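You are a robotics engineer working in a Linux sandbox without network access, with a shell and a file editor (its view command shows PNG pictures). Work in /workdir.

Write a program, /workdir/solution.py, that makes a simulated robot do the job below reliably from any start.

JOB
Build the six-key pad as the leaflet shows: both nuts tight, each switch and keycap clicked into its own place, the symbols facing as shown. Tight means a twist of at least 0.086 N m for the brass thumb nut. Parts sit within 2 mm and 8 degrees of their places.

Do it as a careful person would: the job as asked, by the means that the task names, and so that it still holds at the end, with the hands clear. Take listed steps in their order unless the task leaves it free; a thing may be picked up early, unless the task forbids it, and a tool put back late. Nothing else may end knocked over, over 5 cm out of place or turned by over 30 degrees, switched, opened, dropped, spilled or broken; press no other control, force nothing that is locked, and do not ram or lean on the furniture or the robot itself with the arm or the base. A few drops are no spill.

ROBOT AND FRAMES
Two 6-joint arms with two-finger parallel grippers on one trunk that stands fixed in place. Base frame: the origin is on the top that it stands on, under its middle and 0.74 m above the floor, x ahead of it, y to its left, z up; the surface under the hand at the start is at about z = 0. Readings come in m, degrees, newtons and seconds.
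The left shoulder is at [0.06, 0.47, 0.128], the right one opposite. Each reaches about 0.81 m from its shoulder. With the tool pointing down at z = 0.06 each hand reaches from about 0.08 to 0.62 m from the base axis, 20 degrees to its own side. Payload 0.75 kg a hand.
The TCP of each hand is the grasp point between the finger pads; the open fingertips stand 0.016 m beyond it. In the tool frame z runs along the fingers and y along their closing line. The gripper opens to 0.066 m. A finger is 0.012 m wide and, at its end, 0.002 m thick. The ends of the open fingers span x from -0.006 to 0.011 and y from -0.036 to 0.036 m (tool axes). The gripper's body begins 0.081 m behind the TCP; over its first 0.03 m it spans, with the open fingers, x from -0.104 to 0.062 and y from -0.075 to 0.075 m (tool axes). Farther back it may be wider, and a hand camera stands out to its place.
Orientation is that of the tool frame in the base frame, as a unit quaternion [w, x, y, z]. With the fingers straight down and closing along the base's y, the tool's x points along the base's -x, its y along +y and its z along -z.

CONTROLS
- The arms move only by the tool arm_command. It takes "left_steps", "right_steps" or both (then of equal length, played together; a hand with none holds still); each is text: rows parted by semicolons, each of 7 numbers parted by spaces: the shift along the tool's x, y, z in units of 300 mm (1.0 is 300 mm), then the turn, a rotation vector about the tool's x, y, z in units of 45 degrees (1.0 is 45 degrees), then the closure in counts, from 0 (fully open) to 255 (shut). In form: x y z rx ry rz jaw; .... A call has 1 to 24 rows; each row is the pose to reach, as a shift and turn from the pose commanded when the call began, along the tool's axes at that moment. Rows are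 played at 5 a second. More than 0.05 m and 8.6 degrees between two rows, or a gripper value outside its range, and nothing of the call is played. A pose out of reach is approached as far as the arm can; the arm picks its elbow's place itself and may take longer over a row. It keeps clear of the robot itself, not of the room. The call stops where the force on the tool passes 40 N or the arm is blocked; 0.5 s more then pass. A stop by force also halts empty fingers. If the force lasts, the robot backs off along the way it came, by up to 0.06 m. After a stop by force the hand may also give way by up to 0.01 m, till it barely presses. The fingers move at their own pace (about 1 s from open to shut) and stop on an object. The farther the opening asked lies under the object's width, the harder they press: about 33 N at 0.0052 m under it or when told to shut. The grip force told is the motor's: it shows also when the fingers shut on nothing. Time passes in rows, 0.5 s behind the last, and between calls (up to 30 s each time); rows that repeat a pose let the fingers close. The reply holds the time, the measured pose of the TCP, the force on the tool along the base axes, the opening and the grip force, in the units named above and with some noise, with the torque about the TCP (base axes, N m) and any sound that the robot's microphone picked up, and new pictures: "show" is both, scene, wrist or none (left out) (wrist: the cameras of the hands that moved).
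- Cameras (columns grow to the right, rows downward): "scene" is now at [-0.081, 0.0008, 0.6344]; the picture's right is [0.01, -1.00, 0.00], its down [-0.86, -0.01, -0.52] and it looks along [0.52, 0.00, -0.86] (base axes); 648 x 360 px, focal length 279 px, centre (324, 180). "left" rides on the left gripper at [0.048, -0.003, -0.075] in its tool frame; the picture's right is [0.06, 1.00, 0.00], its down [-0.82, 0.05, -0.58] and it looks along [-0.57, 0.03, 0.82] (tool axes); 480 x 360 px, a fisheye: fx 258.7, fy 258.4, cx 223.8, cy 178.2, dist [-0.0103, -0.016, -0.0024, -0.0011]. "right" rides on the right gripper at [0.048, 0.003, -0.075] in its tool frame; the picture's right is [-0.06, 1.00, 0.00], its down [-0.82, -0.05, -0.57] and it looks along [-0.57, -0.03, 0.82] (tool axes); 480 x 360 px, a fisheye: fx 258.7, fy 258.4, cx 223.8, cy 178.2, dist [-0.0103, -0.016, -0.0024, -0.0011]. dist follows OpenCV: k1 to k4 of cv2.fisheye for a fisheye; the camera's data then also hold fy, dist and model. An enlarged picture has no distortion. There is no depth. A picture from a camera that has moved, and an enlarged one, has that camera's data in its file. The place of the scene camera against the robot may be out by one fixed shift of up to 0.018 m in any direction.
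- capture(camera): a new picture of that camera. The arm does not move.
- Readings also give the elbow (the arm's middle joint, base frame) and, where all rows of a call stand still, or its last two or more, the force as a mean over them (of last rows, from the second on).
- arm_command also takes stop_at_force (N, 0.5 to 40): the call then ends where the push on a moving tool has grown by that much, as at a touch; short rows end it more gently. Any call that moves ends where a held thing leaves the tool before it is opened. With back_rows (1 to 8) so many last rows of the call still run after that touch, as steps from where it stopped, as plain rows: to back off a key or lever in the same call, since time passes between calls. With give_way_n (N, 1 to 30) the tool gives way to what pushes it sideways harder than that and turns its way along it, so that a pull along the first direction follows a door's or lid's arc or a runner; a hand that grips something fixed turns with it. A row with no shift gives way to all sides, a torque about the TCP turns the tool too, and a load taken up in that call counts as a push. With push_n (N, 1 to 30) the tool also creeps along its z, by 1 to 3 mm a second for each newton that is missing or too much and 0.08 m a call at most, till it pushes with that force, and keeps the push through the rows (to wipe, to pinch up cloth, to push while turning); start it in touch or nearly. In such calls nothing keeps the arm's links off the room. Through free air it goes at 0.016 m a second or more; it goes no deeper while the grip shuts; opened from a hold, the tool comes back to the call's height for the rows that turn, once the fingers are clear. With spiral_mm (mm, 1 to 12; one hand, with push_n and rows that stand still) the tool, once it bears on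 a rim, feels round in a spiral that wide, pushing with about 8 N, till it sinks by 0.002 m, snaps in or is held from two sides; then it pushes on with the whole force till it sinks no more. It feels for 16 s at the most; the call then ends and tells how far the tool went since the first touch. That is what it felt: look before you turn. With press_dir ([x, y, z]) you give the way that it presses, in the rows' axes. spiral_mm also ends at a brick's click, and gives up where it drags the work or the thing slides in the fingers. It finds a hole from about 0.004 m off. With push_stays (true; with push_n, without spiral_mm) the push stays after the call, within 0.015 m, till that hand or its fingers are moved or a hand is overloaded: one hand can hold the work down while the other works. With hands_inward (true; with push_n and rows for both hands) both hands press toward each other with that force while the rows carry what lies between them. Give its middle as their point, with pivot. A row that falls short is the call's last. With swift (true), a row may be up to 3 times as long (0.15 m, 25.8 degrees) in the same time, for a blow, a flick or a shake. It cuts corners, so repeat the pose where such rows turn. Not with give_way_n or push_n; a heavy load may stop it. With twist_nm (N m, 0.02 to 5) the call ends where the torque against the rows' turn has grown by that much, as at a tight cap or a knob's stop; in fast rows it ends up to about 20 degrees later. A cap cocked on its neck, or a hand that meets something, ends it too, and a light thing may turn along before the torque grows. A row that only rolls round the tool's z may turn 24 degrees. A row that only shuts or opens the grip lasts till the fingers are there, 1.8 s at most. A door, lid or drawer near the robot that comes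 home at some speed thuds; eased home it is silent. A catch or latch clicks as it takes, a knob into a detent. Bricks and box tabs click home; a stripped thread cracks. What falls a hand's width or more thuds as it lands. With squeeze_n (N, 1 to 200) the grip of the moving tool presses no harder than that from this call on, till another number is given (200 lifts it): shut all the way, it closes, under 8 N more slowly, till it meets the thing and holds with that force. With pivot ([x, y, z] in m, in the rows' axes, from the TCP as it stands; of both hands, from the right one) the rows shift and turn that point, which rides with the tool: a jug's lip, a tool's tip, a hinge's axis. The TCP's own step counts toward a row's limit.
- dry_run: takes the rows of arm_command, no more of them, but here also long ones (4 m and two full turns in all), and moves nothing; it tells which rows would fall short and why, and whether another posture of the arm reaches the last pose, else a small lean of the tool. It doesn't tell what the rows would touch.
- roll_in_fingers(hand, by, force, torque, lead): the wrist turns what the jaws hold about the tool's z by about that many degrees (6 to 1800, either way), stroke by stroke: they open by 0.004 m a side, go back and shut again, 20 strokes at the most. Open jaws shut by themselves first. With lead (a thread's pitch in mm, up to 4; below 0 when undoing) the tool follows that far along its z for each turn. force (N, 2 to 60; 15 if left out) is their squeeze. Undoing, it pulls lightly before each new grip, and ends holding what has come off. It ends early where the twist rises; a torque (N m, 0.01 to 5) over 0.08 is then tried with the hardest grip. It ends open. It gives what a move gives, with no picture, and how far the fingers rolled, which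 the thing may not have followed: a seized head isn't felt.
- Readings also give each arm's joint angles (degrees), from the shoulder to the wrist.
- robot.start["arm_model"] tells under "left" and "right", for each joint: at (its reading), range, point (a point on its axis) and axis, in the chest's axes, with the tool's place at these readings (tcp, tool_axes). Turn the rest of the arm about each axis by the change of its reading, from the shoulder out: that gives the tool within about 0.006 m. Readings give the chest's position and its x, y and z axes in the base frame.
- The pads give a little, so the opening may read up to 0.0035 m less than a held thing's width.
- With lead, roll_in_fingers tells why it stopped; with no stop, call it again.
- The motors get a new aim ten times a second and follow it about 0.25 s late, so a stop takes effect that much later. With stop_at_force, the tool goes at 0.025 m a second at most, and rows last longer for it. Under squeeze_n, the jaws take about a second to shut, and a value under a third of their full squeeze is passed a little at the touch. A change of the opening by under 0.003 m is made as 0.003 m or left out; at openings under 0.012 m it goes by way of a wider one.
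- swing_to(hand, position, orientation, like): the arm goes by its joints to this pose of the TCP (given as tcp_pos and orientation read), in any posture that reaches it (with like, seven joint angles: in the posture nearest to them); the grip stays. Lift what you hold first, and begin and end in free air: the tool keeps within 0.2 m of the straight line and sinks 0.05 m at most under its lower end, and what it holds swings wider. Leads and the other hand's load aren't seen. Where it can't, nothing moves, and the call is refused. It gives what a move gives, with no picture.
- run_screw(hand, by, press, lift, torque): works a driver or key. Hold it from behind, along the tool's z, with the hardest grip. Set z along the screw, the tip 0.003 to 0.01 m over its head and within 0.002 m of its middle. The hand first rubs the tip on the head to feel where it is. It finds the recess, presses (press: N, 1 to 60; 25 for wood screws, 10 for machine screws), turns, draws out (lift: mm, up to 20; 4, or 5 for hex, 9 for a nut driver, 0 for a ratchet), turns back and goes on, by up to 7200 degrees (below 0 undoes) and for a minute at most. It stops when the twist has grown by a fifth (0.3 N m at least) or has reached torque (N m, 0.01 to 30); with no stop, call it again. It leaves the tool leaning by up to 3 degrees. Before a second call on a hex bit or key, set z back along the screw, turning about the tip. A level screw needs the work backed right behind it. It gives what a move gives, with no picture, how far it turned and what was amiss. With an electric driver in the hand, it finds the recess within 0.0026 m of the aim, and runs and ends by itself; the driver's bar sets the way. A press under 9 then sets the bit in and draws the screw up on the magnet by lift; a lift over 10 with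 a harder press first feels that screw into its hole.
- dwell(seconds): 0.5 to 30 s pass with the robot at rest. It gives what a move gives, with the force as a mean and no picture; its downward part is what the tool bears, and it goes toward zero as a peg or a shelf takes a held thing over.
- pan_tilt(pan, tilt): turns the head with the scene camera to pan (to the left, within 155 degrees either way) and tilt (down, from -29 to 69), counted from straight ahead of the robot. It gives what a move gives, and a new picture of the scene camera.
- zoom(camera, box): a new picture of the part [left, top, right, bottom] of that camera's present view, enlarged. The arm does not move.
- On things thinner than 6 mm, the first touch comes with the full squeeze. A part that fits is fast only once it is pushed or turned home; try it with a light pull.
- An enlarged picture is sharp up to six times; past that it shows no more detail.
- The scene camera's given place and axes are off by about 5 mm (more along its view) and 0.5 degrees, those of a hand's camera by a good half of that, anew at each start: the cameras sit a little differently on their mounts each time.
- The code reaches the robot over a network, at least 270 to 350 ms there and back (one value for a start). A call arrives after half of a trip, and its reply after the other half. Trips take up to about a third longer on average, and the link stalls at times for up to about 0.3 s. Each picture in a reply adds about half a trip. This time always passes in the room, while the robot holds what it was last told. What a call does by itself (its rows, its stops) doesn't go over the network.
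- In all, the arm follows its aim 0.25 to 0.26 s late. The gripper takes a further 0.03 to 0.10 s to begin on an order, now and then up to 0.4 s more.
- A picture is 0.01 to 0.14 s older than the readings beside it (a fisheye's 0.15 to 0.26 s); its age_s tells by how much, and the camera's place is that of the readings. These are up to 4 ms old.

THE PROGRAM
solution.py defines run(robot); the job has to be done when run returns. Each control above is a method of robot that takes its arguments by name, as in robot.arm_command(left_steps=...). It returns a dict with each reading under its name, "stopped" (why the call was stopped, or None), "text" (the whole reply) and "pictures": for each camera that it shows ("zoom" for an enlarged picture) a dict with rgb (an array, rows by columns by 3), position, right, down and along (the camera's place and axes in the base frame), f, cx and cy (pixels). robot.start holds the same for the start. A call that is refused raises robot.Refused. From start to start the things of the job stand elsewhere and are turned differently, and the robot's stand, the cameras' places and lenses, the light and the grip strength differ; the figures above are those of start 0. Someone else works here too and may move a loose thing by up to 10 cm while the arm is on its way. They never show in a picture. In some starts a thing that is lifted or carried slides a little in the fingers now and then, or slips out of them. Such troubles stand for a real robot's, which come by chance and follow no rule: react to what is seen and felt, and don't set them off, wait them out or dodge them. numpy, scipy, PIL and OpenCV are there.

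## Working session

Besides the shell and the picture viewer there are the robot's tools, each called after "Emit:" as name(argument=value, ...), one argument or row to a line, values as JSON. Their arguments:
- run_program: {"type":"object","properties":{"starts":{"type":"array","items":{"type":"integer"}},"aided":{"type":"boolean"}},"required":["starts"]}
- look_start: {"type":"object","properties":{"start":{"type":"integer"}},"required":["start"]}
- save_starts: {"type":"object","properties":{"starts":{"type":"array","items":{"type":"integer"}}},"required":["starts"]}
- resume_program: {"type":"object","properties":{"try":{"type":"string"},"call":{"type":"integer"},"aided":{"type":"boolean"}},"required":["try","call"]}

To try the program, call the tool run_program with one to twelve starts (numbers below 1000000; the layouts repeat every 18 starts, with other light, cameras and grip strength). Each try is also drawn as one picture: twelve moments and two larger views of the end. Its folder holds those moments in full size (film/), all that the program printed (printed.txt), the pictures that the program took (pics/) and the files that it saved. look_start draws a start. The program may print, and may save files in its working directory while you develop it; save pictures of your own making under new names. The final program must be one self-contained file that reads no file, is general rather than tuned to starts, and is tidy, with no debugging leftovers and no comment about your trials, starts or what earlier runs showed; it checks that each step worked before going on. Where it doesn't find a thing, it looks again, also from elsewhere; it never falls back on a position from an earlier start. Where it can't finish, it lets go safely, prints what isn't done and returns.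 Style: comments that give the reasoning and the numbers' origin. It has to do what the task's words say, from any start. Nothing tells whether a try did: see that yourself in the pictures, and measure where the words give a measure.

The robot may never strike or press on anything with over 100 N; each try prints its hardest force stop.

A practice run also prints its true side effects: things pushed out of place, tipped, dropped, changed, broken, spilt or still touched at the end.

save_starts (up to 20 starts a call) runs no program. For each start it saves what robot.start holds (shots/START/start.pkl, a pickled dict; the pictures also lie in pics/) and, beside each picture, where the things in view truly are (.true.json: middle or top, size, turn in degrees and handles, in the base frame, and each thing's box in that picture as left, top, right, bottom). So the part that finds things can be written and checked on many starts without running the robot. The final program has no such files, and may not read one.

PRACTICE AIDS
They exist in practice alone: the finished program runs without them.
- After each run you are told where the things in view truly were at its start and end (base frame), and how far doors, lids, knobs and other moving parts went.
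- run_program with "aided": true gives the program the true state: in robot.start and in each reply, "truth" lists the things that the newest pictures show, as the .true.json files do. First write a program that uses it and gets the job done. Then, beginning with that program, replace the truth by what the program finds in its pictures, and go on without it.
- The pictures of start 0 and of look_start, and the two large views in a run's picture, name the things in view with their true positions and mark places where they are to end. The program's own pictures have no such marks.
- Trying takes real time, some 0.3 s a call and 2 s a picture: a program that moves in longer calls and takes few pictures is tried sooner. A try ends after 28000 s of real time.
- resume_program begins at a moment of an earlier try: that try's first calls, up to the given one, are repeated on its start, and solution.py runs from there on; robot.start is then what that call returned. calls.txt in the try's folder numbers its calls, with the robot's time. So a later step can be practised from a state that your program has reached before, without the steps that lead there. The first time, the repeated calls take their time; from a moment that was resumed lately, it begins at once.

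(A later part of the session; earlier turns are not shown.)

View /workdir/runs/002_start0/film.png

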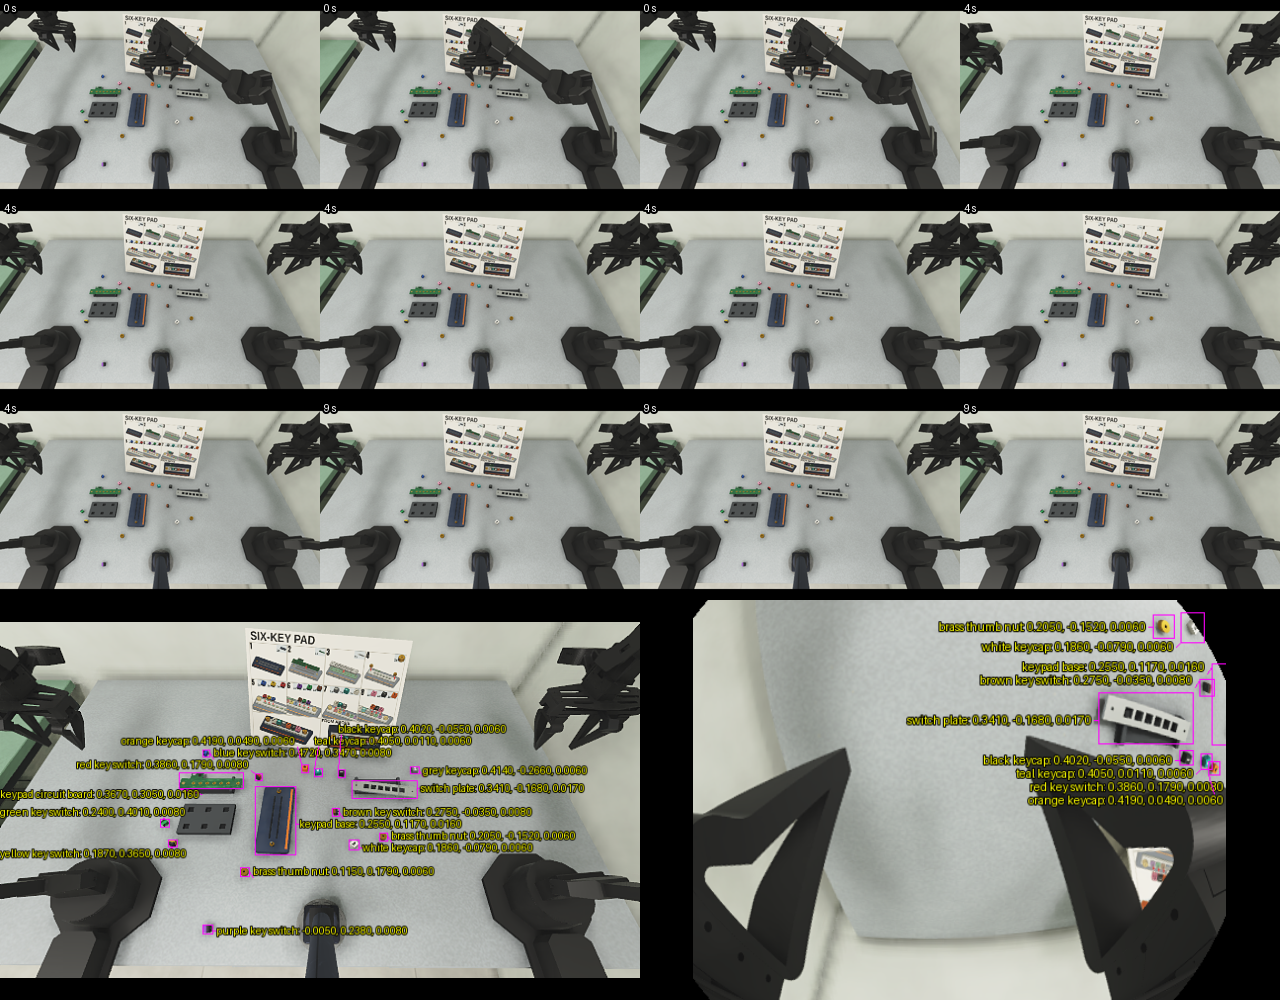

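```bash
cd /workdir; cat > mont.py <<'EOF'
import sys
from PIL import Image, ImageDraw
def mont(files,out,cols=2,scale=1.0,label=True):
    ims=[Image.open(f).convert('RGB') if isinstance(f,str) else Image.fromarray(f) for f in files]
    w=max(i.width for i in ims);h=max(i.height for i in ims)
    w=int(w*scale);h=int(h*scale)
    rows=(len(ims)+cols-1)//cols
    M=Image.new('RGB',(w*cols,h*rows))
    for k,i in enumerate(ims):
        if scale!=1: i=i.resize((int(i.width*scale),int(i.height*scale)),Image.LANCZOS)
        if label and isinstance(files[k],str): ImageDraw.Draw(i).text((2,2),files[k].split('/')[-1][:-4],fill=(255,255,0))
        M.paste(i,((k%cols)*w,(k//cols)*h))
    M.save(out)
if __name__=='__main__':
    mont(sys.argv[4:],sys.argv[1],int(sys.argv[2]),float(sys.argv[3]))
EOF
P=runs/002_start0/pics; python3 mont.py /tmp/a.png 2 1 $P/00[5-9]_zoom.png $P/010_zoom.png;  python3 mont.py /tmp/b.png 2 1 $P/004_zoom.png $P/01[1-3]_zoom.png
```

```text
(no output)
```

View /tmp/a.png

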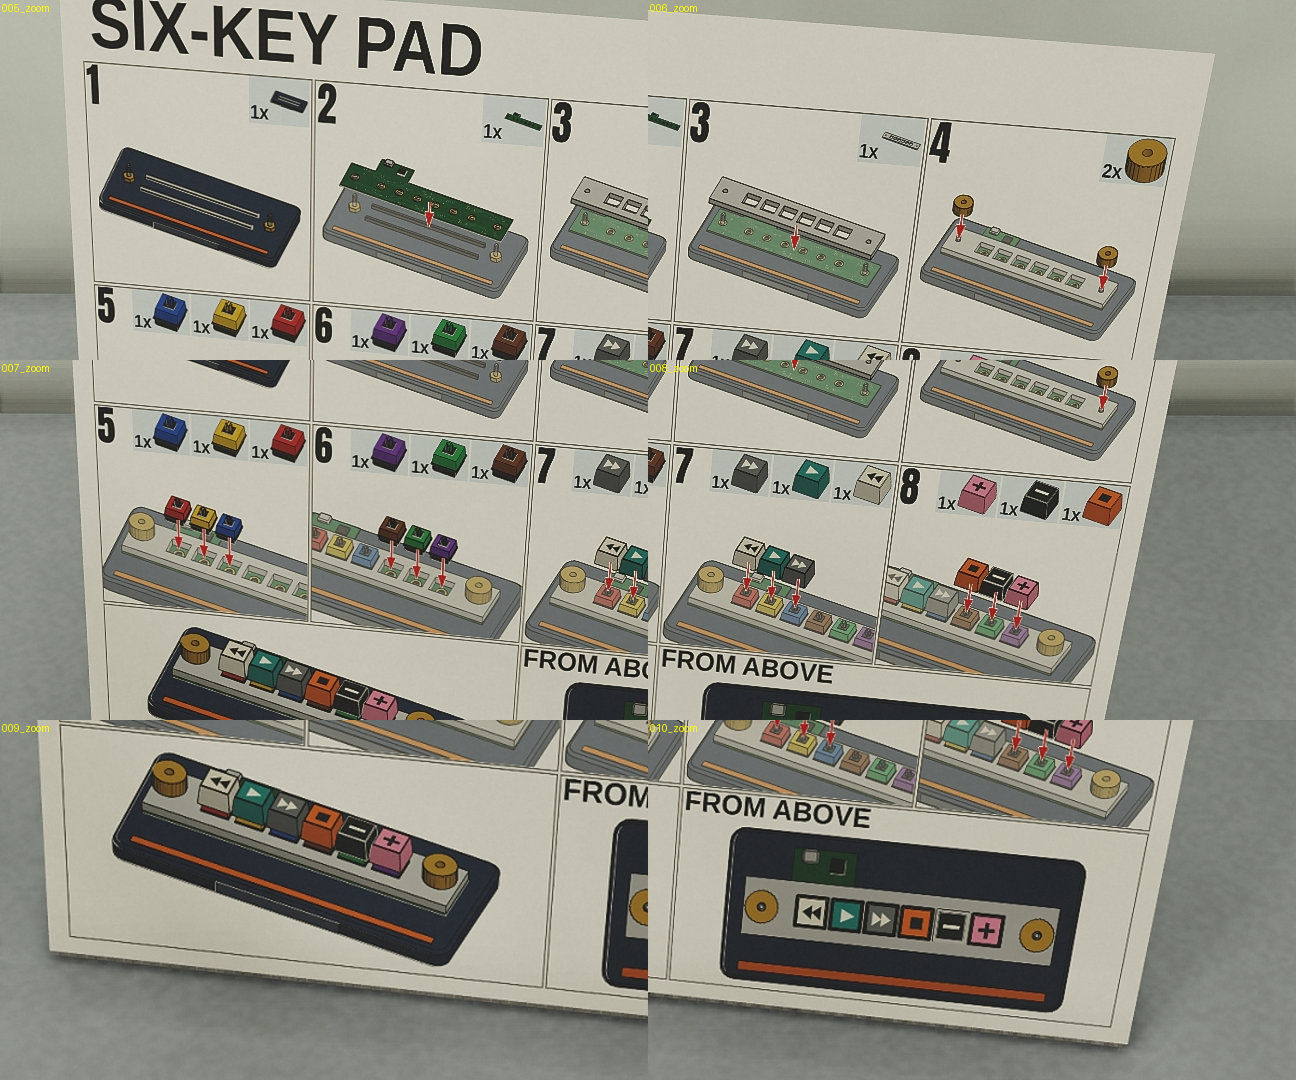

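View /tmp/b.png

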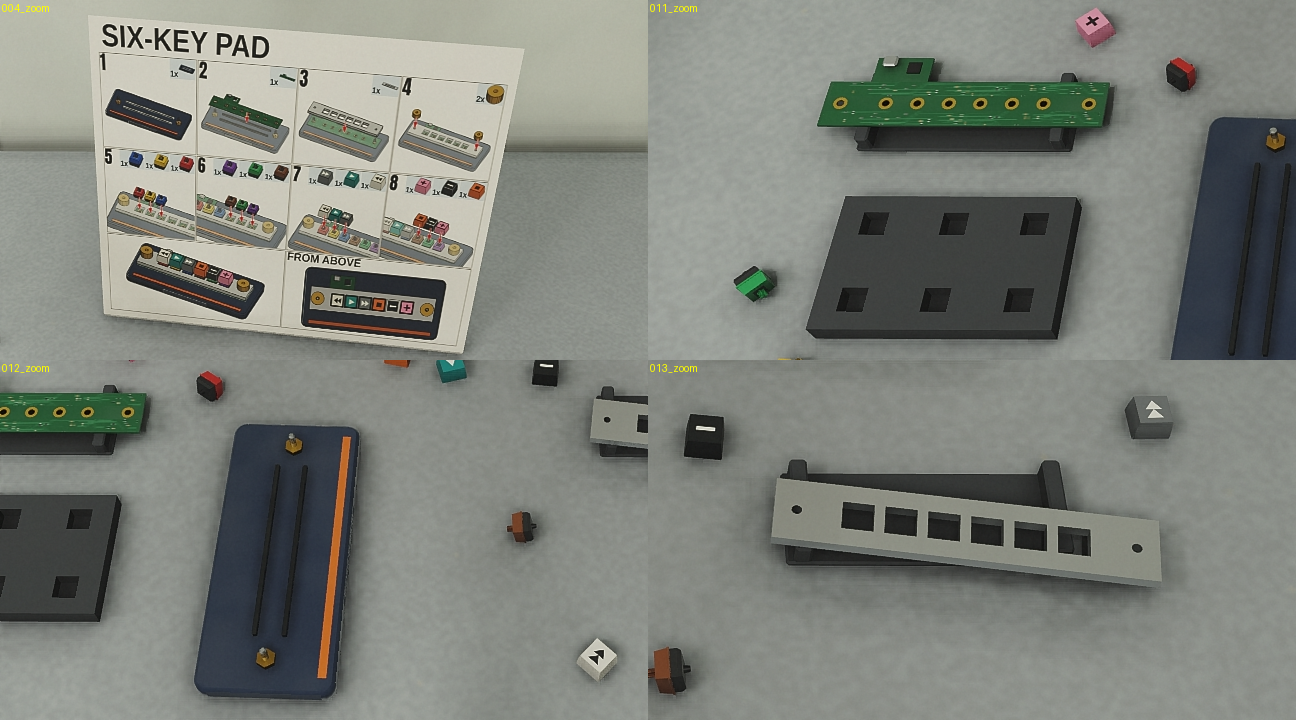

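```bash
mkdir -p /workdir/dev; cd /workdir; cat > dev/lib0.py <<'EOF'
import numpy as np, pickle, cv2
from scipy.spatial.transform import Rotation as Rot
np.set_printoptions(precision=4,suppress=True,linewidth=200)
def q2R(q): return Rot.from_quat([q[1],q[2],q[3],q[0]]).as_matrix()
def R2q(R):
    q=Rot.from_matrix(R).as_quat(); return [float(q[3]),float(q[0]),float(q[1]),float(q[2])]
def Rz(d): return Rot.from_euler('z',d,degrees=True).as_matrix()
def Ry(d): return Rot.from_euler('y',d,degrees=True).as_matrix()
def Rx(d): return Rot.from_euler('x',d,degrees=True).as_matrix()
DOWN=np.diag([-1.,1,-1])
def tool(yaw,tilt=0): return Rz(yaw)@DOWN@Ry(tilt)
LOG=[]
class Arm:
    def __init__(s,robot,side):
        s.r=robot;s.side=side;s.last=robot.start;s.jaw=0
        s.cp,s.cR=s.pose()
    def pose(s): return np.array(s.last[s.side+'_tcp_pos']),q2R(s.last[s.side+'_orientation'])
    def call(s,name,**k):
        r=getattr(s.r,name)(**k); LOG.append((name,k,r))
        if s.side+'_tcp_pos' in r: s.last=r
        return r
    def swing(s,p,R):
        r=s.call('swing_to',hand=s.side,position=[float(x) for x in p],orientation=R2q(R)); s.cp=np.array(p,float);s.cR=R; return r
    def rows(s,poses,jaw=None,**k):
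        if jaw is not None: s.jaw=jaw
        rows=[]
        for p,R in poses:
            d=s.cR.T@(np.array(p)-s.cp)/0.3; w=Rot.from_matrix(s.cR.T@R).as_rotvec(degrees=True)/45
            rows.append(' '.join('%.6f'%x for x in [*d,*w])+' %d'%s.jaw)
        r=s.call('arm_command',**{s.side+'_steps':';'.join(rows)},**k)
        s.cp,s.cR=np.array(poses[-1][0],float),poses[-1][1]
        if r['stopped']: print('STOP',r['stopped']); s.cp,s.cR=s.pose()
        return r
    def go(s,p,R=None,jaw=None,step=0.03,hold=0,**k):
        R=s.cR if R is None else R; p=np.array(p,float)
        w=Rot.from_matrix(s.cR.T@R).as_rotvec()
        n=int(max(1,np.ceil(np.linalg.norm(p-s.cp)/step),np.ceil(np.degrees(np.linalg.norm(w))/8)))
        poses=[(s.cp+(p-s.cp)*i/n,s.cR@Rot.from_rotvec(w*i/n).as_matrix()) for i in range(1,n+1)]+[(p,R)]*hold
        while poses:
            r=s.rows(poses[:24],jaw,**k); poses=poses[24:]
            if r['stopped']: break
        return r
    def cap(s): return s.call('capture',camera=s.side)['pictures'][s.side]
    def zoom(s,box): return s.call('zoom',camera=s.side,box=[float(x) for x in box])['pictures']['zoom']
def proj(pic,P):
    P=np.atleast_2d(P)-pic['position']
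    c=np.stack([P@pic['right'],P@pic['down'],P@pic['along']],1)
    if 'dist' in pic:
        r=np.hypot(c[:,0],c[:,1]); th=np.arctan2(r,c[:,2]); k=pic['dist']
        td=th*(1+k[0]*th**2+k[1]*th**4+k[2]*th**6+k[3]*th**8)
        return np.stack([pic['cx']+pic['f']*td*c[:,0]/r,pic['cy']+pic['fy']*td*c[:,1]/r],1)
    return np.stack([pic['cx']+pic['f']*c[:,0]/c[:,2],pic['cy']+pic['f']*c[:,1]/c[:,2]],1)
def save(name='log.pkl'): pickle.dump(LOG,open(name,'wb'))
EOF
cat > solution.py <<'EOF'
import sys; sys.path.insert(0,'/workdir/dev')
from lib0 import *
def run(robot):
    R=Arm(robot,'right');L=Arm(robot,'left')
    print(robot.start['truth'][:2] if isinstance(robot.start['truth'],list) else robot.start['truth'].keys())
    def look(A,P,yaw,h,w=120,tilt=0):
        P=np.array(P); Rt=tool(yaw,tilt)
        A.go(P+[0,0,0.08],Rt)
        A.go(P-Rt[:,2]*h,Rt,hold=2)
        pic=A.cap(); u=proj(pic,P)[0]
        z=A.zoom([u[0]-w/2,u[1]-w*3/8,u[0]+w/2,u[1]+w*3/8])
        print(P,u,A.pose()[0]-A.cp,{a:(b if a!='rgb' else b.shape) for a,b in z.items()})
    R.swing([0.275,-0.035,0.15],tool(0))
    look(R,[0.275,-0.035,0.008],0,0.04)
    look(R,[0.275,-0.035,0.008],90,0.04)
    look(R,[0.275,-0.035,0.008],-90,0.04,tilt=0)
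    look(R,[0.186,-0.079,0.008],0,0.04)
    look(R,[0.205,-0.152,0.008],0,0.04)
    look(R,[0.341,-0.168,0.019],0,0.04,w=400)
    R.go([0.3,-0.2,0.2])
    R.swing([0.3,-0.45,0.25],tool(0))
    L.swing([0.3,0.2,0.15],tool(0))
    look(L,[0.18,0.12,0.025],0,0.04)
    look(L,[0.255,0.117,0.02],-90,0.06,w=400)
    look(L,[0.367,0.305,0.019],0,0.04,w=400)
    look(L,[0.26,0.29,0.015],0,0.04,w=300)
    look(L,[0.386,0.179,0.008],-36,0.04)
    look(L,[0.386,0.179,0.008],-126,0.04)
    save()
EOF
```

```text
(no output)
```

Emit:
run_program(
  starts=[0],
  aided=true,
)

```text
start 0: the program crashed; ended at 34 s after 25 calls; force stops 0; side effects: none; picture: runs/003_start0/film.png
truly, at the start (base frame, m): keypad base middle [0.255, 0.117, 0.016], turned -2.0 degrees; keypad circuit board middle [0.367, 0.305, 0.016], turned -90.0 degrees; switch plate middle [0.341, -0.168, 0.017], turned -98.0 degrees; brass thumb nut middle [0.205, -0.152, 0.006], turned -167.0 degrees; brass thumb nut middle [0.115, 0.179, 0.006], turned -179.0 degrees; red key switch middle [0.386, 0.179, 0.008], turned -36.0 degrees; yellow key switch middle [0.187, 0.365, 0.008], turned -5.0 degrees; blue key switch middle [0.472, 0.347, 0.008], turned -100.0 degrees; brown key switch middle [0.275, -0.035, 0.008], turned 92.0 degrees; green key switch middle [0.24, 0.401, 0.008], turned -135.0 degrees; purple key switch middle [-0.005, 0.238, 0.008], turned 104.0 degrees; white keycap middle [0.186, -0.079, 0.006], turned 136.0 degrees; teal keycap middle [0.405, 0.011, 0.006], turned -164.0 degrees; grey keycap middle [0.414, -0.266, 0.006], turned 2.0 degrees; orange keycap middle [0.419, 0.049, 0.006], turned -13.0 degrees; black keycap middle [0.402, -0.055, 0.006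], turned -96.0 degrees
truly, at the end (base frame, m): keypad base middle [0.255, 0.117, 0.016], turned -2.0 degrees; keypad circuit board middle [0.367, 0.305, 0.016], turned -90.0 degrees; switch plate middle [0.341, -0.168, 0.017], turned -98.0 degrees; brass thumb nut middle [0.205, -0.152, 0.006], turned -167.0 degrees; brass thumb nut middle [0.115, 0.179, 0.006], turned -179.0 degrees; red key switch middle [0.386, 0.179, 0.008], turned -36.0 degrees; yellow key switch middle [0.187, 0.365, 0.008], turned -5.0 degrees; blue key switch middle [0.472, 0.347, 0.008], turned -100.0 degrees; brown key switch middle [0.275, -0.035, 0.008], turned 92.0 degrees; green key switch middle [0.24, 0.401, 0.008], turned -135.0 degrees; purple key switch middle [-0.005, 0.238, 0.008], turned 104.0 degrees; white keycap middle [0.186, -0.079, 0.006], turned 136.0 degrees; teal keycap middle [0.405, 0.011, 0.006], turned -164.0 degrees; orange keycap middle [0.419, 0.049, 0.006], turned -13.0 degrees; black keycap middle [0.402, -0.055, 0.006], turned -96.0 degrees; pink keycap middle [0.424, 0.239, 0.006], turned 131.0 degrees
2]), 'along': array([ 0.572 , -0.0377, -0.8195]), 'f': 963.9, 'cx': 235.3, 'cy': 448.0, 'age_s': 0.172, 'rgb': (480, 480, 3)}
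[ 0.275 -0.035  0.008] [221.7464 123.2034] [-0.0007 -0.0006 -0.0023] {'position': array([ 0.2713, -0.0821,  0.1226]), 'right': array([-0.9981,  0.0615,  0.0025]), 'down': array([0.052 , 0.8224, 0.5665]), 'along': array([ 0.0328,  0.5656, -0.824 ]), 'f': 960.9, 'cx': 248.4, 'cy': 459.0, 'age_s': 0.164, 'rgb': (480, 480, 3)}
[ 0.275 -0.035  0.008] [224.9448 120.643 ] [-0.0004 -0.0013 -0.0029] {'position': array([0.2775, 0.0125, 0.1205]), 'right': array([ 0.9986, -0.0537, -0.0045]), 'down': array([-0.041 , -0.8103,  0.5847]), 'along': array([-0.035 , -0.5837, -0.8113]), 'f': 956.9, 'cx': 235.1, 'cy': 468.7, 'age_s': 0.165, 'rgb': (480, 480, 3)}
[ 0.186 -0.079  0.008] [226.9647 119.5325] [ 0.0009 -0.0017 -0.0015] {'position': array([ 0.1394, -0.0768,  0.1233]), 'right': array([ 0.0631,  0.998 , -0.0077]), 'down': array([ 0.8175, -0.0472,  0.5739]), 'along': array([ 0.5723, -0.0425, -0.8189]), 'f': 956.0, 'cx': 226.5, 'cy': 473.2, 'age_s': 0.156, 'rgb': (480, 480, 3)}
[ 0.205 -0.152  0.008] [222.9474 121.8517] [-0.0002  0.     -0.0002] {'position': array([ 0.1569, -0.1478,  0.1245]), 'right': array([ 0.0616,  0.9981, -0.0072]), 'down': array([ 0.8181, -0.0463,  0.5733]), 'along': array([ 0.5718, -0.0412, -0.8193]), 'f': 958.9, 'cx': 243.5, 'cy': 463.8, 'age_s': 0.157, 'rgb': (480, 480, 3)}
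Traceback (most recent call last):
  File "solution.py", line 19, in run
    look(R,[0.341,-0.168,0.019],0,0.04,w=400)
    ~~~~^^^^^^^^^^^^^^^^^^^^^^^^^^^^^^^^^^^^^
  File "solution.py", line 11, in look
    z=A.zoom([u[0]-w/2,u[1]-w*3/8,u[0]+w/2,u[1]+w*3/8])
  File "/workdir/dev/lib0.py", line 44, in zoom
    def zoom(s,box): return s.call('zoom',camera=s.side,box=[float(x) for x in box])['pictures']['zoom']
                            ~~~~~~^^^^^^^^^^^^^^^^^^^^^^^^^^^^^^^^^^^^^^^^^^^^^^^^^^
  File "/workdir/dev/lib0.py", line 19, in call
    r=getattr(s.r,name)(**k); LOG.append((name,k,r))
Refused: -23.471477655507115 is not a number from 0 to 360
```

```bash
cd /workdir; P=runs/003_start0/pics; ls $P | grep png | tr '\n' ' '; python3 mont.py /tmp/a.png 3 1 $P/004_right.png $P/*_zoom.png; head -c 700 runs/003_start0/printed.txt; cat $P/005_zoom.json
```

```text
000_left.png 000_right.png 000_scene.png 004_right.png 006_zoom.png 010_right.png 011_zoom.png 015_right.png 016_zoom.png 020_right.png 021_zoom.png 025_right.png 026_zoom.png 029_right.png [{'name': 'keypad base', 'centre': [0.255, 0.117, 0.016], 'size': [0.19, 0.084, 0.031], 'yaw': -2.0, 'tilt': 0, 'foot_top_z': [0.0, 0.031]}, {'name': 'keypad circuit board', 'centre': [0.367, 0.305, 0.016], 'size': [0.17, 0.05, 0.005], 'yaw': -90.0, 'tilt': 0, 'foot_top_z': [0.014, 0.019]}]
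[ 0.275 -0.035  0.008] [224.9135 125.9673] [-0.0015 -0.0006 -0.0035] {'position': array([ 0.226 , -0.0321,  0.1214]), 'right': array([ 0.0576,  0.9983, -0.0056]), 'down': array([ 0.8183, -0.044 ,  0.5732]), 'along': array([ 0.572 , -0.0377, -0.8195]), 'f': 963.9, 'cx': 235.3, 'cy': 448.0, 'age_s': 0.172, 'rgb': (480, 480, 3)}
[ 0.275 -0.035  0.008] [221.7464 123.2034] [-0.0007 -0.0006 -0.0023] {'position'cat: runs/003_start0/pics/005_zoom.json: No such file or directory
```

View /tmp/a.png

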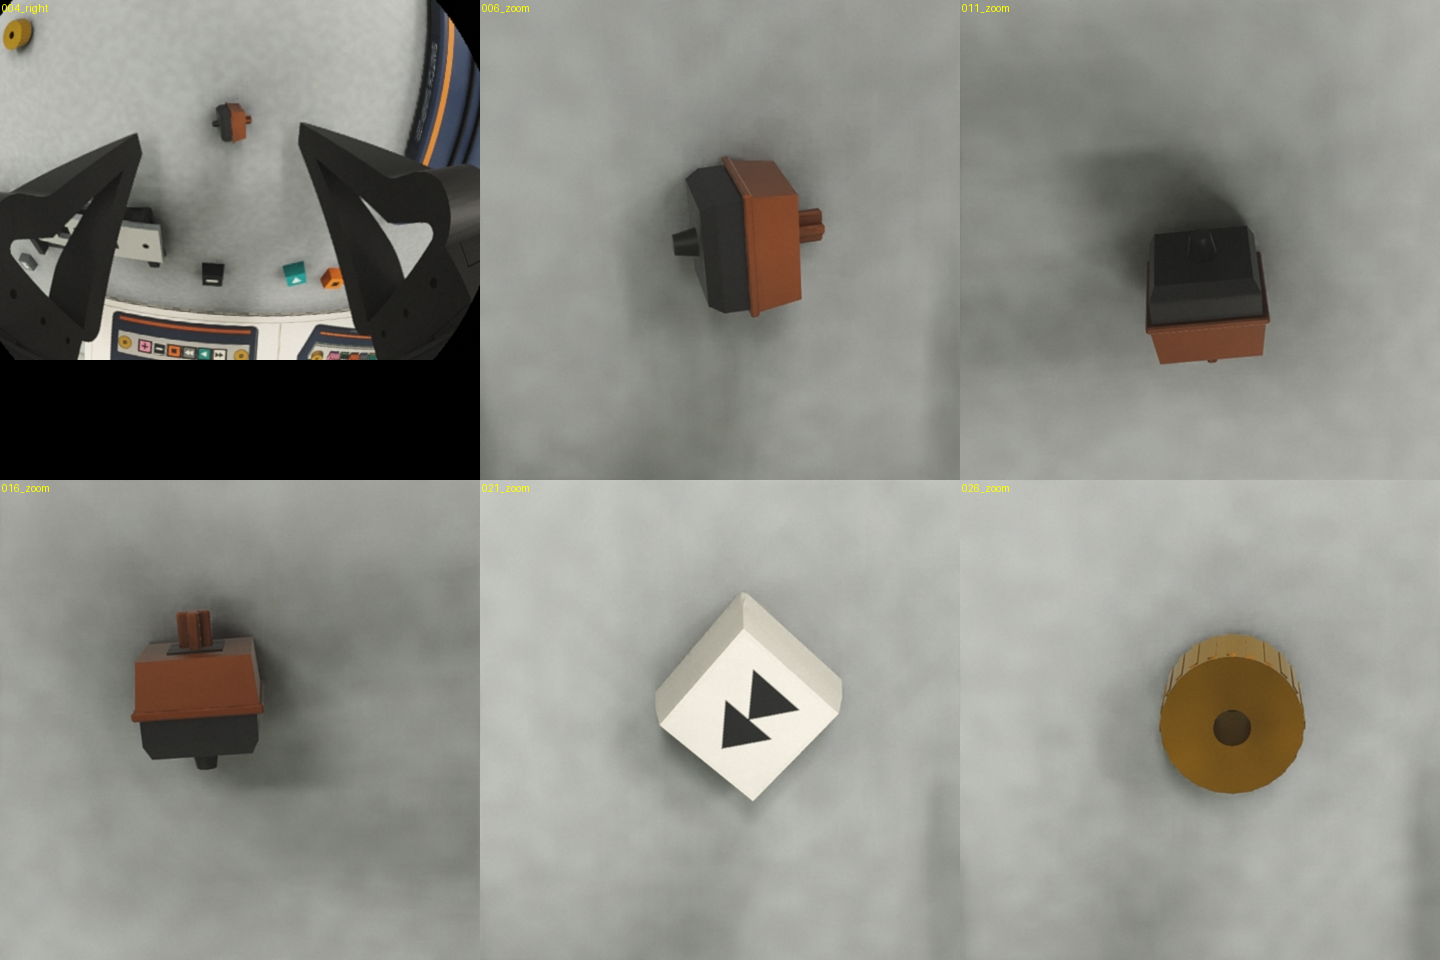

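```bash
cd /workdir; python3 - <<'EOF'
s=open('dev/lib0.py').read()
s=s.replace("def zoom(s,box): return","def zoom(s,box):\n        box=np.clip(box,0,[480,360,480,360]); return")
open('dev/lib0.py','w').write(s)
EOF
cat > solution.py <<'EOF'
import sys; sys.path.insert(0,'/workdir/dev')
from lib0 import *
def run(robot):
    R=Arm(robot,'right');L=Arm(robot,'left')
    def look(A,P,yaw,h,w=80,tilt=0):
        P=np.array(P); Rt=tool(yaw,tilt)
        A.go(P+[0,0,0.08],Rt)
        A.go(P-Rt[:,2]*h,Rt,hold=2)
        pic=A.cap(); u=proj(pic,P)[0]
        z=A.zoom([u[0]-w/2,u[1]-w/2,u[0]+w/2,u[1]+w/2])
        print(P,u,A.pose()[0]-A.cp,z['f'],z['cx'],z['cy'],z['rgb'].shape)
    R.swing([0.275,-0.035,0.15],tool(0))
    look(R,[0.341,-0.168,0.019],0,0.06,w=300)
    look(R,[0.341,-0.168,0.019],0,0.04,w=100)
    look(R,[0.341,-0.168,0.019],90,0.04,w=200)
    R.go([0.3,-0.2,0.2])
    R.swing([0.3,-0.45,0.25],tool(0))
    L.swing([0.3,0.2,0.15],tool(0))
    look(L,[0.18,0.12,0.025],0,0.04)
    look(L,[0.255,0.117,0.02],-90,0.08,w=300)
    look(L,[0.33,0.115,0.025],-90,0.04,tilt=20)
    look(L,[0.367,0.305,0.019],0,0.06,w=300)
    look(L,[0.367,0.36,0.019],0,0.04,w=120)
    look(L,[0.26,0.29,0.015],0,0.04,w=240)
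    look(L,[0.386,0.179,0.008],-36,0.04)
    look(L,[0.386,0.179,0.008],-126,0.04)
    look(L,[0.386,0.179,0.008],54,0.04)
    save()
EOF
```

```text
(no output)
```

Emit:
run_program(
  starts=[0],
)

```text
start 0: the program ran to its end; ended at 68 s after 52 calls; force stops 0; side effects: none; picture: runs/004_start0/film.png
truly, at the start (base frame, m): keypad base middle [0.255, 0.117, 0.016], turned -2.0 degrees; keypad circuit board middle [0.367, 0.305, 0.016], turned -90.0 degrees; switch plate middle [0.341, -0.168, 0.017], turned -98.0 degrees; brass thumb nut middle [0.205, -0.152, 0.006], turned -167.0 degrees; brass thumb nut middle [0.115, 0.179, 0.006], turned -179.0 degrees; red key switch middle [0.386, 0.179, 0.008], turned -36.0 degrees; yellow key switch middle [0.187, 0.365, 0.008], turned -5.0 degrees; blue key switch middle [0.472, 0.347, 0.008], turned -100.0 degrees; brown key switch middle [0.275, -0.035, 0.008], turned 92.0 degrees; green key switch middle [0.24, 0.401, 0.008], turned -135.0 degrees; purple key switch middle [-0.005, 0.238, 0.008], turned 104.0 degrees; white keycap middle [0.186, -0.079, 0.006], turned 136.0 degrees; teal keycap middle [0.405, 0.011, 0.006], turned -164.0 degrees; grey keycap middle [0.414, -0.266, 0.006], turned 2.0 degrees; orange keycap middle [0.419, 0.049, 0.006], turned -13.0 degrees; black keycap middle [0.402, -0.055, 0.006], turned -96.0 degrees
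truly, at the end (base frame, m): keypad base middle [0.255, 0.117, 0.016], turned -2.0 degrees; keypad circuit board middle [0.367, 0.305, 0.016], turned -90.0 degrees; switch plate middle [0.341, -0.168, 0.017], turned -98.0 degrees; brass thumb nut middle [0.205, -0.152, 0.006], turned -167.0 degrees; brass thumb nut middle [0.115, 0.179, 0.006], turned -179.0 degrees; red key switch middle [0.386, 0.179, 0.008], turned -36.0 degrees; yellow key switch middle [0.187, 0.365, 0.008], turned -5.0 degrees; blue key switch middle [0.472, 0.347, 0.008], turned -100.0 degrees; brown key switch middle [0.275, -0.035, 0.008], turned 92.0 degrees; green key switch middle [0.24, 0.401, 0.008], turned -135.0 degrees; purple key switch middle [-0.005, 0.238, 0.008], turned 104.0 degrees; white keycap middle [0.186, -0.079, 0.006], turned 136.0 degrees; teal keycap middle [0.405, 0.011, 0.006], turned -164.0 degrees; grey keycap middle [0.414, -0.266, 0.006], turned 2.0 degrees; orange keycap middle [0.419, 0.049, 0.006], turned -13.0 degrees; black keycap middle [0.402, -0.055, 0.006], turned -96.0 degrees
[ 0.341 -0.168  0.019] [225.4144 109.7009] [-0.0004 -0.0009 -0.0034] 283.0 236.2 330.0 (480, 480, 3)
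[ 0.341 -0.168  0.019] [224.7929 122.5636] [-0.0002 -0.001  -0.0017] 1145.3 235.1 504.6 (480, 480, 3)
[ 0.341 -0.168  0.019] [222.5947 124.9748] [-0.0006 -0.0018 -0.0026] 506.3 243.1 375.1 (480, 480, 3)
[0.18  0.12  0.025] [219.5311 121.8586] [ 0.0008  0.002  -0.0015] 1443.6 265.8 571.3 (480, 480, 3)
[0.255 0.117 0.02 ] [230.2996 104.8942] [-0.0035  0.0024 -0.006 ] 282.5 224.8 334.9 (480, 480, 3)
[0.33  0.115 0.025] [226.9909 130.4036] [-0.0011  0.0039 -0.0063] 1466.3 220.5 524.4 (480, 480, 3)
[0.367 0.305 0.019] [225.054  112.4664] [-0.0016 -0.0008 -0.0024] 283.0 236.7 327.8 (480, 480, 3)
[0.367 0.36  0.019] [225.9383 123.6635] [-0.0009 -0.001  -0.0001] 942.4 231.0 459.1 (480, 480, 3)
[0.26  0.29  0.015] [222.1268 123.4854] [-0.0006  0.0007 -0.0001] 385.4 243.9 361.1 (480, 480, 3)
[0.386 0.179 0.008] [225.052 127.463] [-0.0013  0.0009 -0.0032] 1459.4 231.9 540.0 (480, 480, 3)
[0.386 0.179 0.008] [227.108  120.6916] [-0.0011  0.0001 -0.002 ] 1439.1 220.1 577.7 (480, 480, 3)
[0.386 0.179 0.008] [219.191  123.2471] [-0.0015  0.0009 -0.0012] 1445.8 267.4 564.0 (480, 480, 3)
```

```bash
cd /workdir; P=runs/004_start0/pics; Z=($P/*_zoom.png); python3 mont.py /tmp/a.png 3 1 ${Z[@]:0:6};  python3 mont.py /tmp/b.png 3 1 ${Z[@]:6:6}
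```

```text
(no output)
```

View /tmp/a.png

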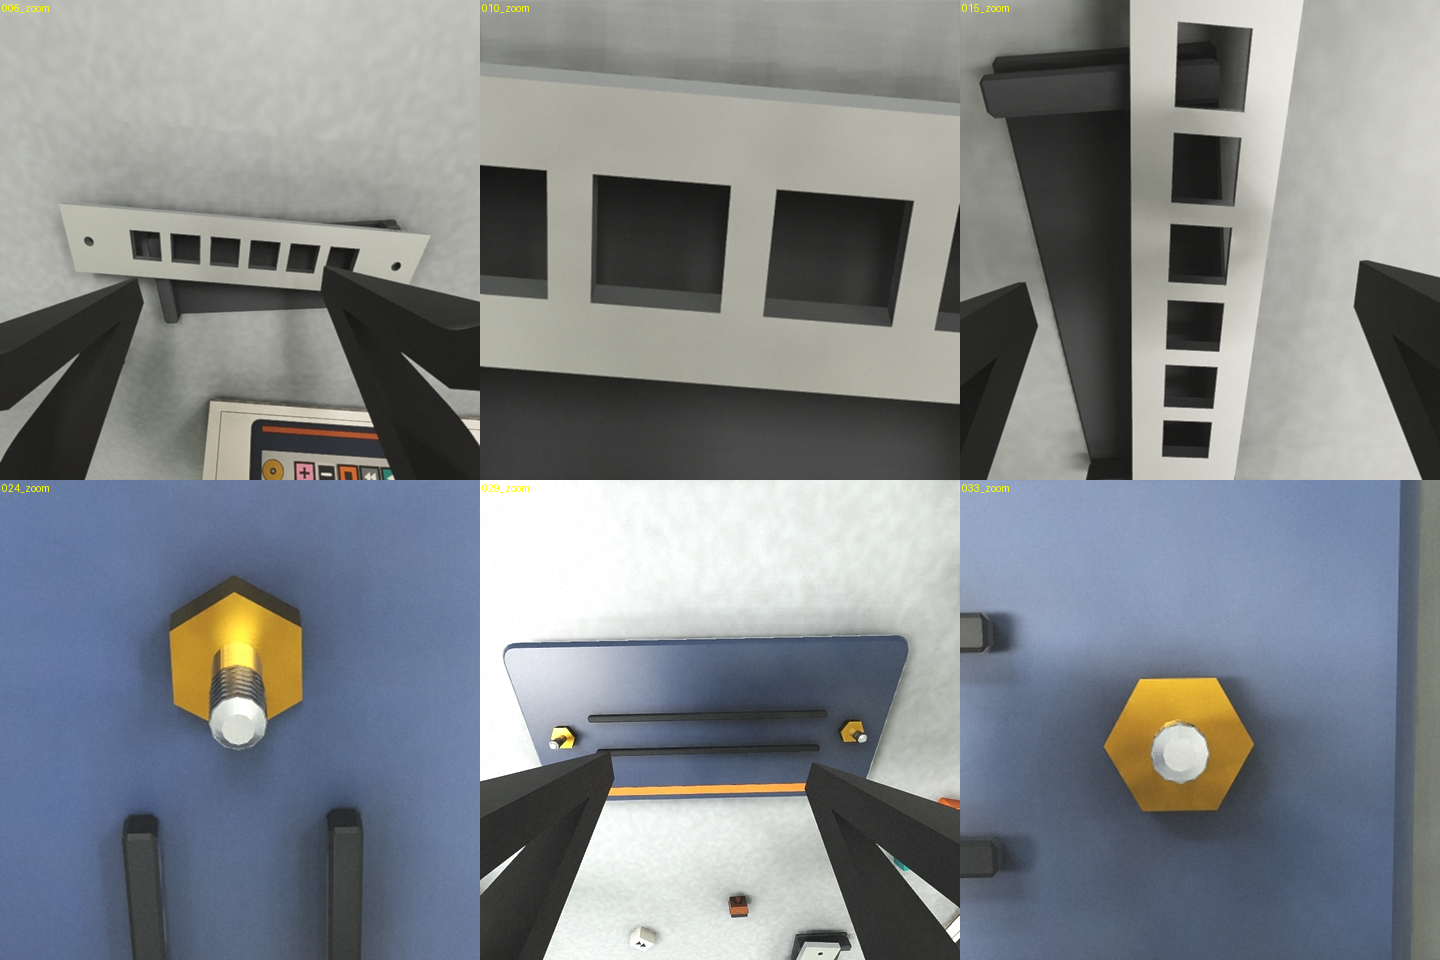

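View /tmp/b.png

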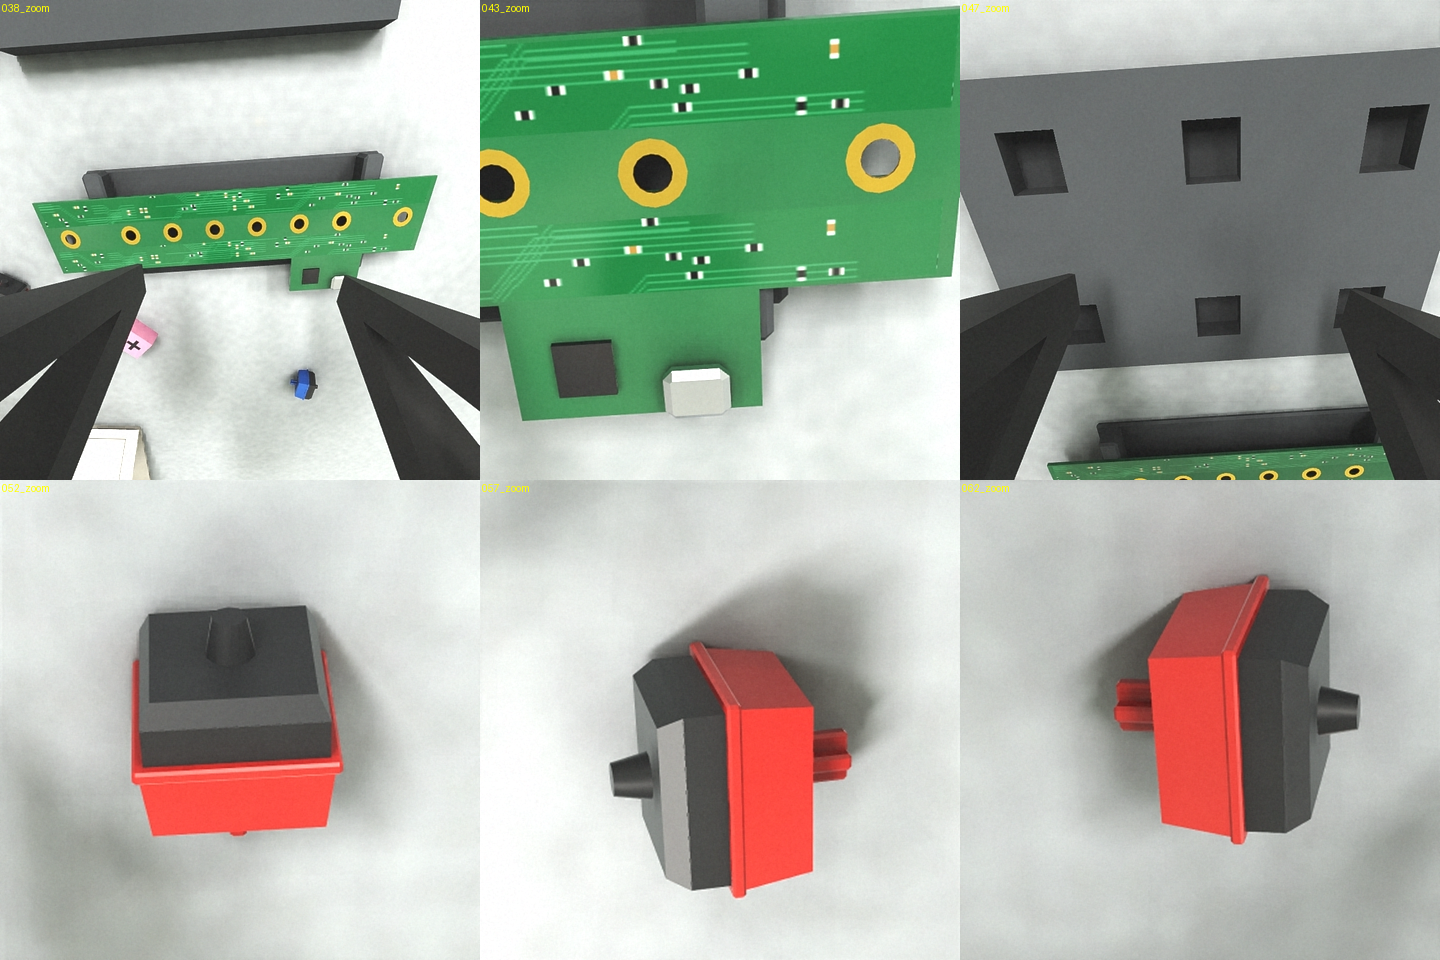

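```bash
cd /workdir; cat > solution.py <<'EOF'
import sys,time; sys.path.insert(0,'/workdir/dev')
from lib0 import *
def run(robot):
    t0=time.time()
    R=Arm(robot,'right');L=Arm(robot,'left')
    P0=np.array([0.341,-0.168,0.075])
    R.swing(P0+[0,0,0.05],tool(0))
    R.go(P0,hold=2)
    def rep(tag):
        p,Q=R.pose(); l=R.last
        print(tag,'cmd',(R.cp-P0)*1000,'meas',(p-P0)*1000,'rot',Rot.from_matrix(Q@DOWN.T).as_rotvec(degrees=True).round(2),l['right_joint angles'],l['right_wrist_force'])
    rep('start')
    for ax in range(3):
        e=np.eye(3)[ax]*1e-3
        for d in [0.5,1,1.5,2,3,4,5,6,5,4,3,2,1,0,-1,-2,-3,-4,-2,0]:
            R.go(P0+e*d); rep('ax%d'%ax)
            if d in (6,-4,0,3): R.zoom([74,0,374,300])
    for d in [0.25,0.5,0.75,1,1.5,2,3,2.5,2,1.5,1,0,-1,-2,-1,0]:
        R.go(P0,tool(d)); rep('yaw%.2f'%d)
        if d in (3,-2,0,1.5): R.zoom([74,0,374,300])
    print(time.time()-t0)
    save()
EOF
```

```text
(no output)
```

Emit:
run_program(
  starts=[0],
)

```text
start 0: the program ran to its end; ended at 94 s after 102 calls; force stops 0; side effects: none; picture: runs/005_start0/film.png
truly, at the start (base frame, m): keypad base middle [0.255, 0.117, 0.016], turned -2.0 degrees; keypad circuit board middle [0.367, 0.305, 0.016], turned -90.0 degrees; switch plate middle [0.341, -0.168, 0.017], turned -98.0 degrees; brass thumb nut middle [0.205, -0.152, 0.006], turned -167.0 degrees; brass thumb nut middle [0.115, 0.179, 0.006], turned -179.0 degrees; red key switch middle [0.386, 0.179, 0.008], turned -36.0 degrees; yellow key switch middle [0.187, 0.365, 0.008], turned -5.0 degrees; blue key switch middle [0.472, 0.347, 0.008], turned -100.0 degrees; brown key switch middle [0.275, -0.035, 0.008], turned 92.0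 degrees; green key switch middle [0.24, 0.401, 0.008], turned -135.0 degrees; purple key switch middle [-0.005, 0.238, 0.008], turned 104.0 degrees; white keycap middle [0.186, -0.079, 0.006], turned 136.0 degrees; teal keycap middle [0.405, 0.011, 0.006], turned -164.0 degrees; grey keycap middle [0.414, -0.266, 0.006], turned 2.0 degrees; orange keycap middle [0.419, 0.049, 0.006], turned -13.0 degrees; black keycap middle [0.402, -0.055, 0.006], turned -96.0 degrees
truly, at the end (base frame, m): keypad base middle [0.255, 0.117, 0.016], turned -2.0 degrees; keypad circuit board middle [0.367, 0.305, 0.016], turned -90.0 degrees; switch plate middle [0.341, -0.168, 0.017], turned -98.0 degrees; brass thumb nut middle [0.205, -0.152, 0.006], turned -167.0 degrees; brass thumb nut middle [0.115, 0.179, 0.006], turned -179.0 degrees; red key switch middle [0.386, 0.179, 0.008], turned -36.0 degrees; yellow key switch middle [0.187, 0.365, 0.008], turned -5.0 degrees; blue key switch middle [0.472, 0.347, 0.008], turned -100.0 degrees; brown key switch middle [0.275, -0.035, 0.008], turned 92.0 degrees; green key switch middle [0.24, 0.401, 0.008], turned -135.0 degrees; purple key switch middle [-0.005, 0.238, 0.008], turned 104.0 degrees; white keycap middle [0.186, -0.079, 0.006], turned 136.0 degrees; teal keycap middle [0.405, 0.011, 0.006], turned -164.0 degrees; grey keycap middle [0.414, -0.266, 0.006], turned 2.0 degrees; orange keycap middle [0.419, 0.049, 0.006], turned -13.0 degrees; black keycap middle [0.402, -0.055, 0.006], turned -96.0 degrees
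3] [47.0, 16.8, 0.0, 98.9, 0.0, 65.1, 46.8] [0.4, 0.8, 2.3]
ax2 cmd [ 0.  0. -4.] meas [ 0.  -1.2 -6.4] rot [-0.46  0.34  0.23] [47.0, 16.8, 0.0, 98.9, 0.0, 65.0, 46.8] [0.1, -0.7, 1.7]
ax2 cmd [ 0.  0. -2.] meas [-0.1 -1.2 -6.7] rot [-0.46  0.46  0.23] [47.0, 16.8, 0.0, 98.9, 0.0, 65.0, 46.8] [0.7, 1.4, 0.9]
ax2 cmd [0. 0. 0.] meas [-0.2 -1.3 -6.8] rot [-0.57  0.46  0.23] [47.0, 16.8, 0.0, 98.9, 0.0, 65.1, 46.8] [-0.4, 0.5, -0.5]
yaw0.25 cmd [0. 0. 0.] meas [-0.6 -1.7 -6.9] rot [-0.69  0.57  0.23] [47.0, 16.8, 0.0, 99.0, 0.0, 65.2, 46.8] [0.8, 0.2, -0.6]
yaw0.50 cmd [0. 0. 0.] meas [-1.3 -2.4 -7. ] rot [-0.8   0.8   0.34] [47.0, 16.8, 0.0, 99.0, 0.0, 65.4, 46.6] [-0.3, -1.4, -0.9]
yaw0.75 cmd [0. 0. 0.] meas [-1.4 -2.5 -7. ] rot [-0.92  0.8   0.46] [47.0, 16.8, 0.0, 98.9, 0.0, 65.5, 46.6] [0.3, -0.8, 0.2]
yaw1.00 cmd [0. 0. 0.] meas [-1.4 -2.5 -6.9] rot [-0.92  0.8   0.46] [47.0, 16.8, 0.0, 98.9, 0.0, 65.5, 46.6] [-1.4, -0.6, -0.5]
yaw1.50 cmd [0. 0. 0.] meas [-1.6 -2.6 -7.8] rot [-0.8   0.69  1.03] [47.0, 16.8, 0.0, 99.2, 0.0, 65.2, 45.9] [2.5, 2.2, 0.1]
yaw2.00 cmd [0. 0. 0.] meas [-2.5 -2.8 -7.8] rot [-0.69  0.92  1.95] [47.0, 16.8, 0.0, 99.2, 0.2, 65.3, 44.8] [-1.4, -1.0, -0.2]
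yaw3.00 cmd [0. 0. 0.] meas [-2.5 -2.7 -7.7] rot [-0.69  0.92  2.75] [47.0, 16.8, 0.0, 99.2, 0.2, 65.3, 44.0] [0.2, -0.1, 0.4]
yaw2.50 cmd [0. 0. 0.] meas [-1.9 -3.4 -7.7] rot [-1.03  0.8   2.75] [47.0, 16.8, 0.0, 99.2, -0.1, 65.4, 44.2] [-2.4, -2.7, -0.8]
yaw2.00 cmd [0. 0. 0.] meas [-2.  -3.1 -7.6] rot [-1.03  0.8   2.18] [47.0, 16.8, 0.0, 99.1, -0.1, 65.4, 44.8] [-0.3, 0.4, -0.1]
yaw1.50 cmd [0. 0. 0.] meas [-1.8 -2.7 -7.6] rot [-0.92  0.69  1.72] [47.0, 16.8, 0.0, 99.1, -0.1, 65.3, 45.3] [0.4, 0.6, 0.1]
yaw1.00 cmd [0. 0. 0.] meas [-2.3 -2.7 -7.6] rot [-0.8   0.92  1.6 ] [47.0, 16.8, 0.0, 99.1, 0.1, 65.4, 45.4] [-1.6, -0.6, -0.8]
yaw0.00 cmd [0. 0. 0.] meas [-2.2 -2.6 -7.5] rot [-0.92  0.8   0.  ] [47.0, 16.8, 0.0, 99.1, 0.1, 65.3, 47.0] [1.2, 0.8, 0.8]
yaw-1.00 cmd [0. 0. 0.] meas [-2.2 -2.5 -7.5] rot [-0.8   0.8  -1.03] [47.0, 16.7, 0.0, 99.1, 0.1, 65.3, 47.9] [1.7, 2.1, -0.1]
yaw-2.00 cmd [0. 0. 0.] meas [-2.  -2.4 -7.5] rot [-0.8   0.69 -1.83] [47.0, 16.7, 0.0, 99.2, 0.1, 65.2, 48.7] [2.2, 2.3, -0.9]
yaw-1.00 cmd [0. 0. 0.] meas [-1.9 -2.3 -7.6] rot [-0.69  0.69 -1.49] [47.0, 16.7, 0.0, 99.2, 0.1, 65.1, 48.4] [2.0, 3.1, 0.0]
yaw0.00 cmd [0. 0. 0.] meas [-3.1 -3.2 -7.6] rot [-1.03  1.03 -0.23] [47.0, 16.7, 0.0, 99.2, 0.1, 65.6, 47.1] [-1.1, -0.9, -1.2]
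71.05877041816711
```

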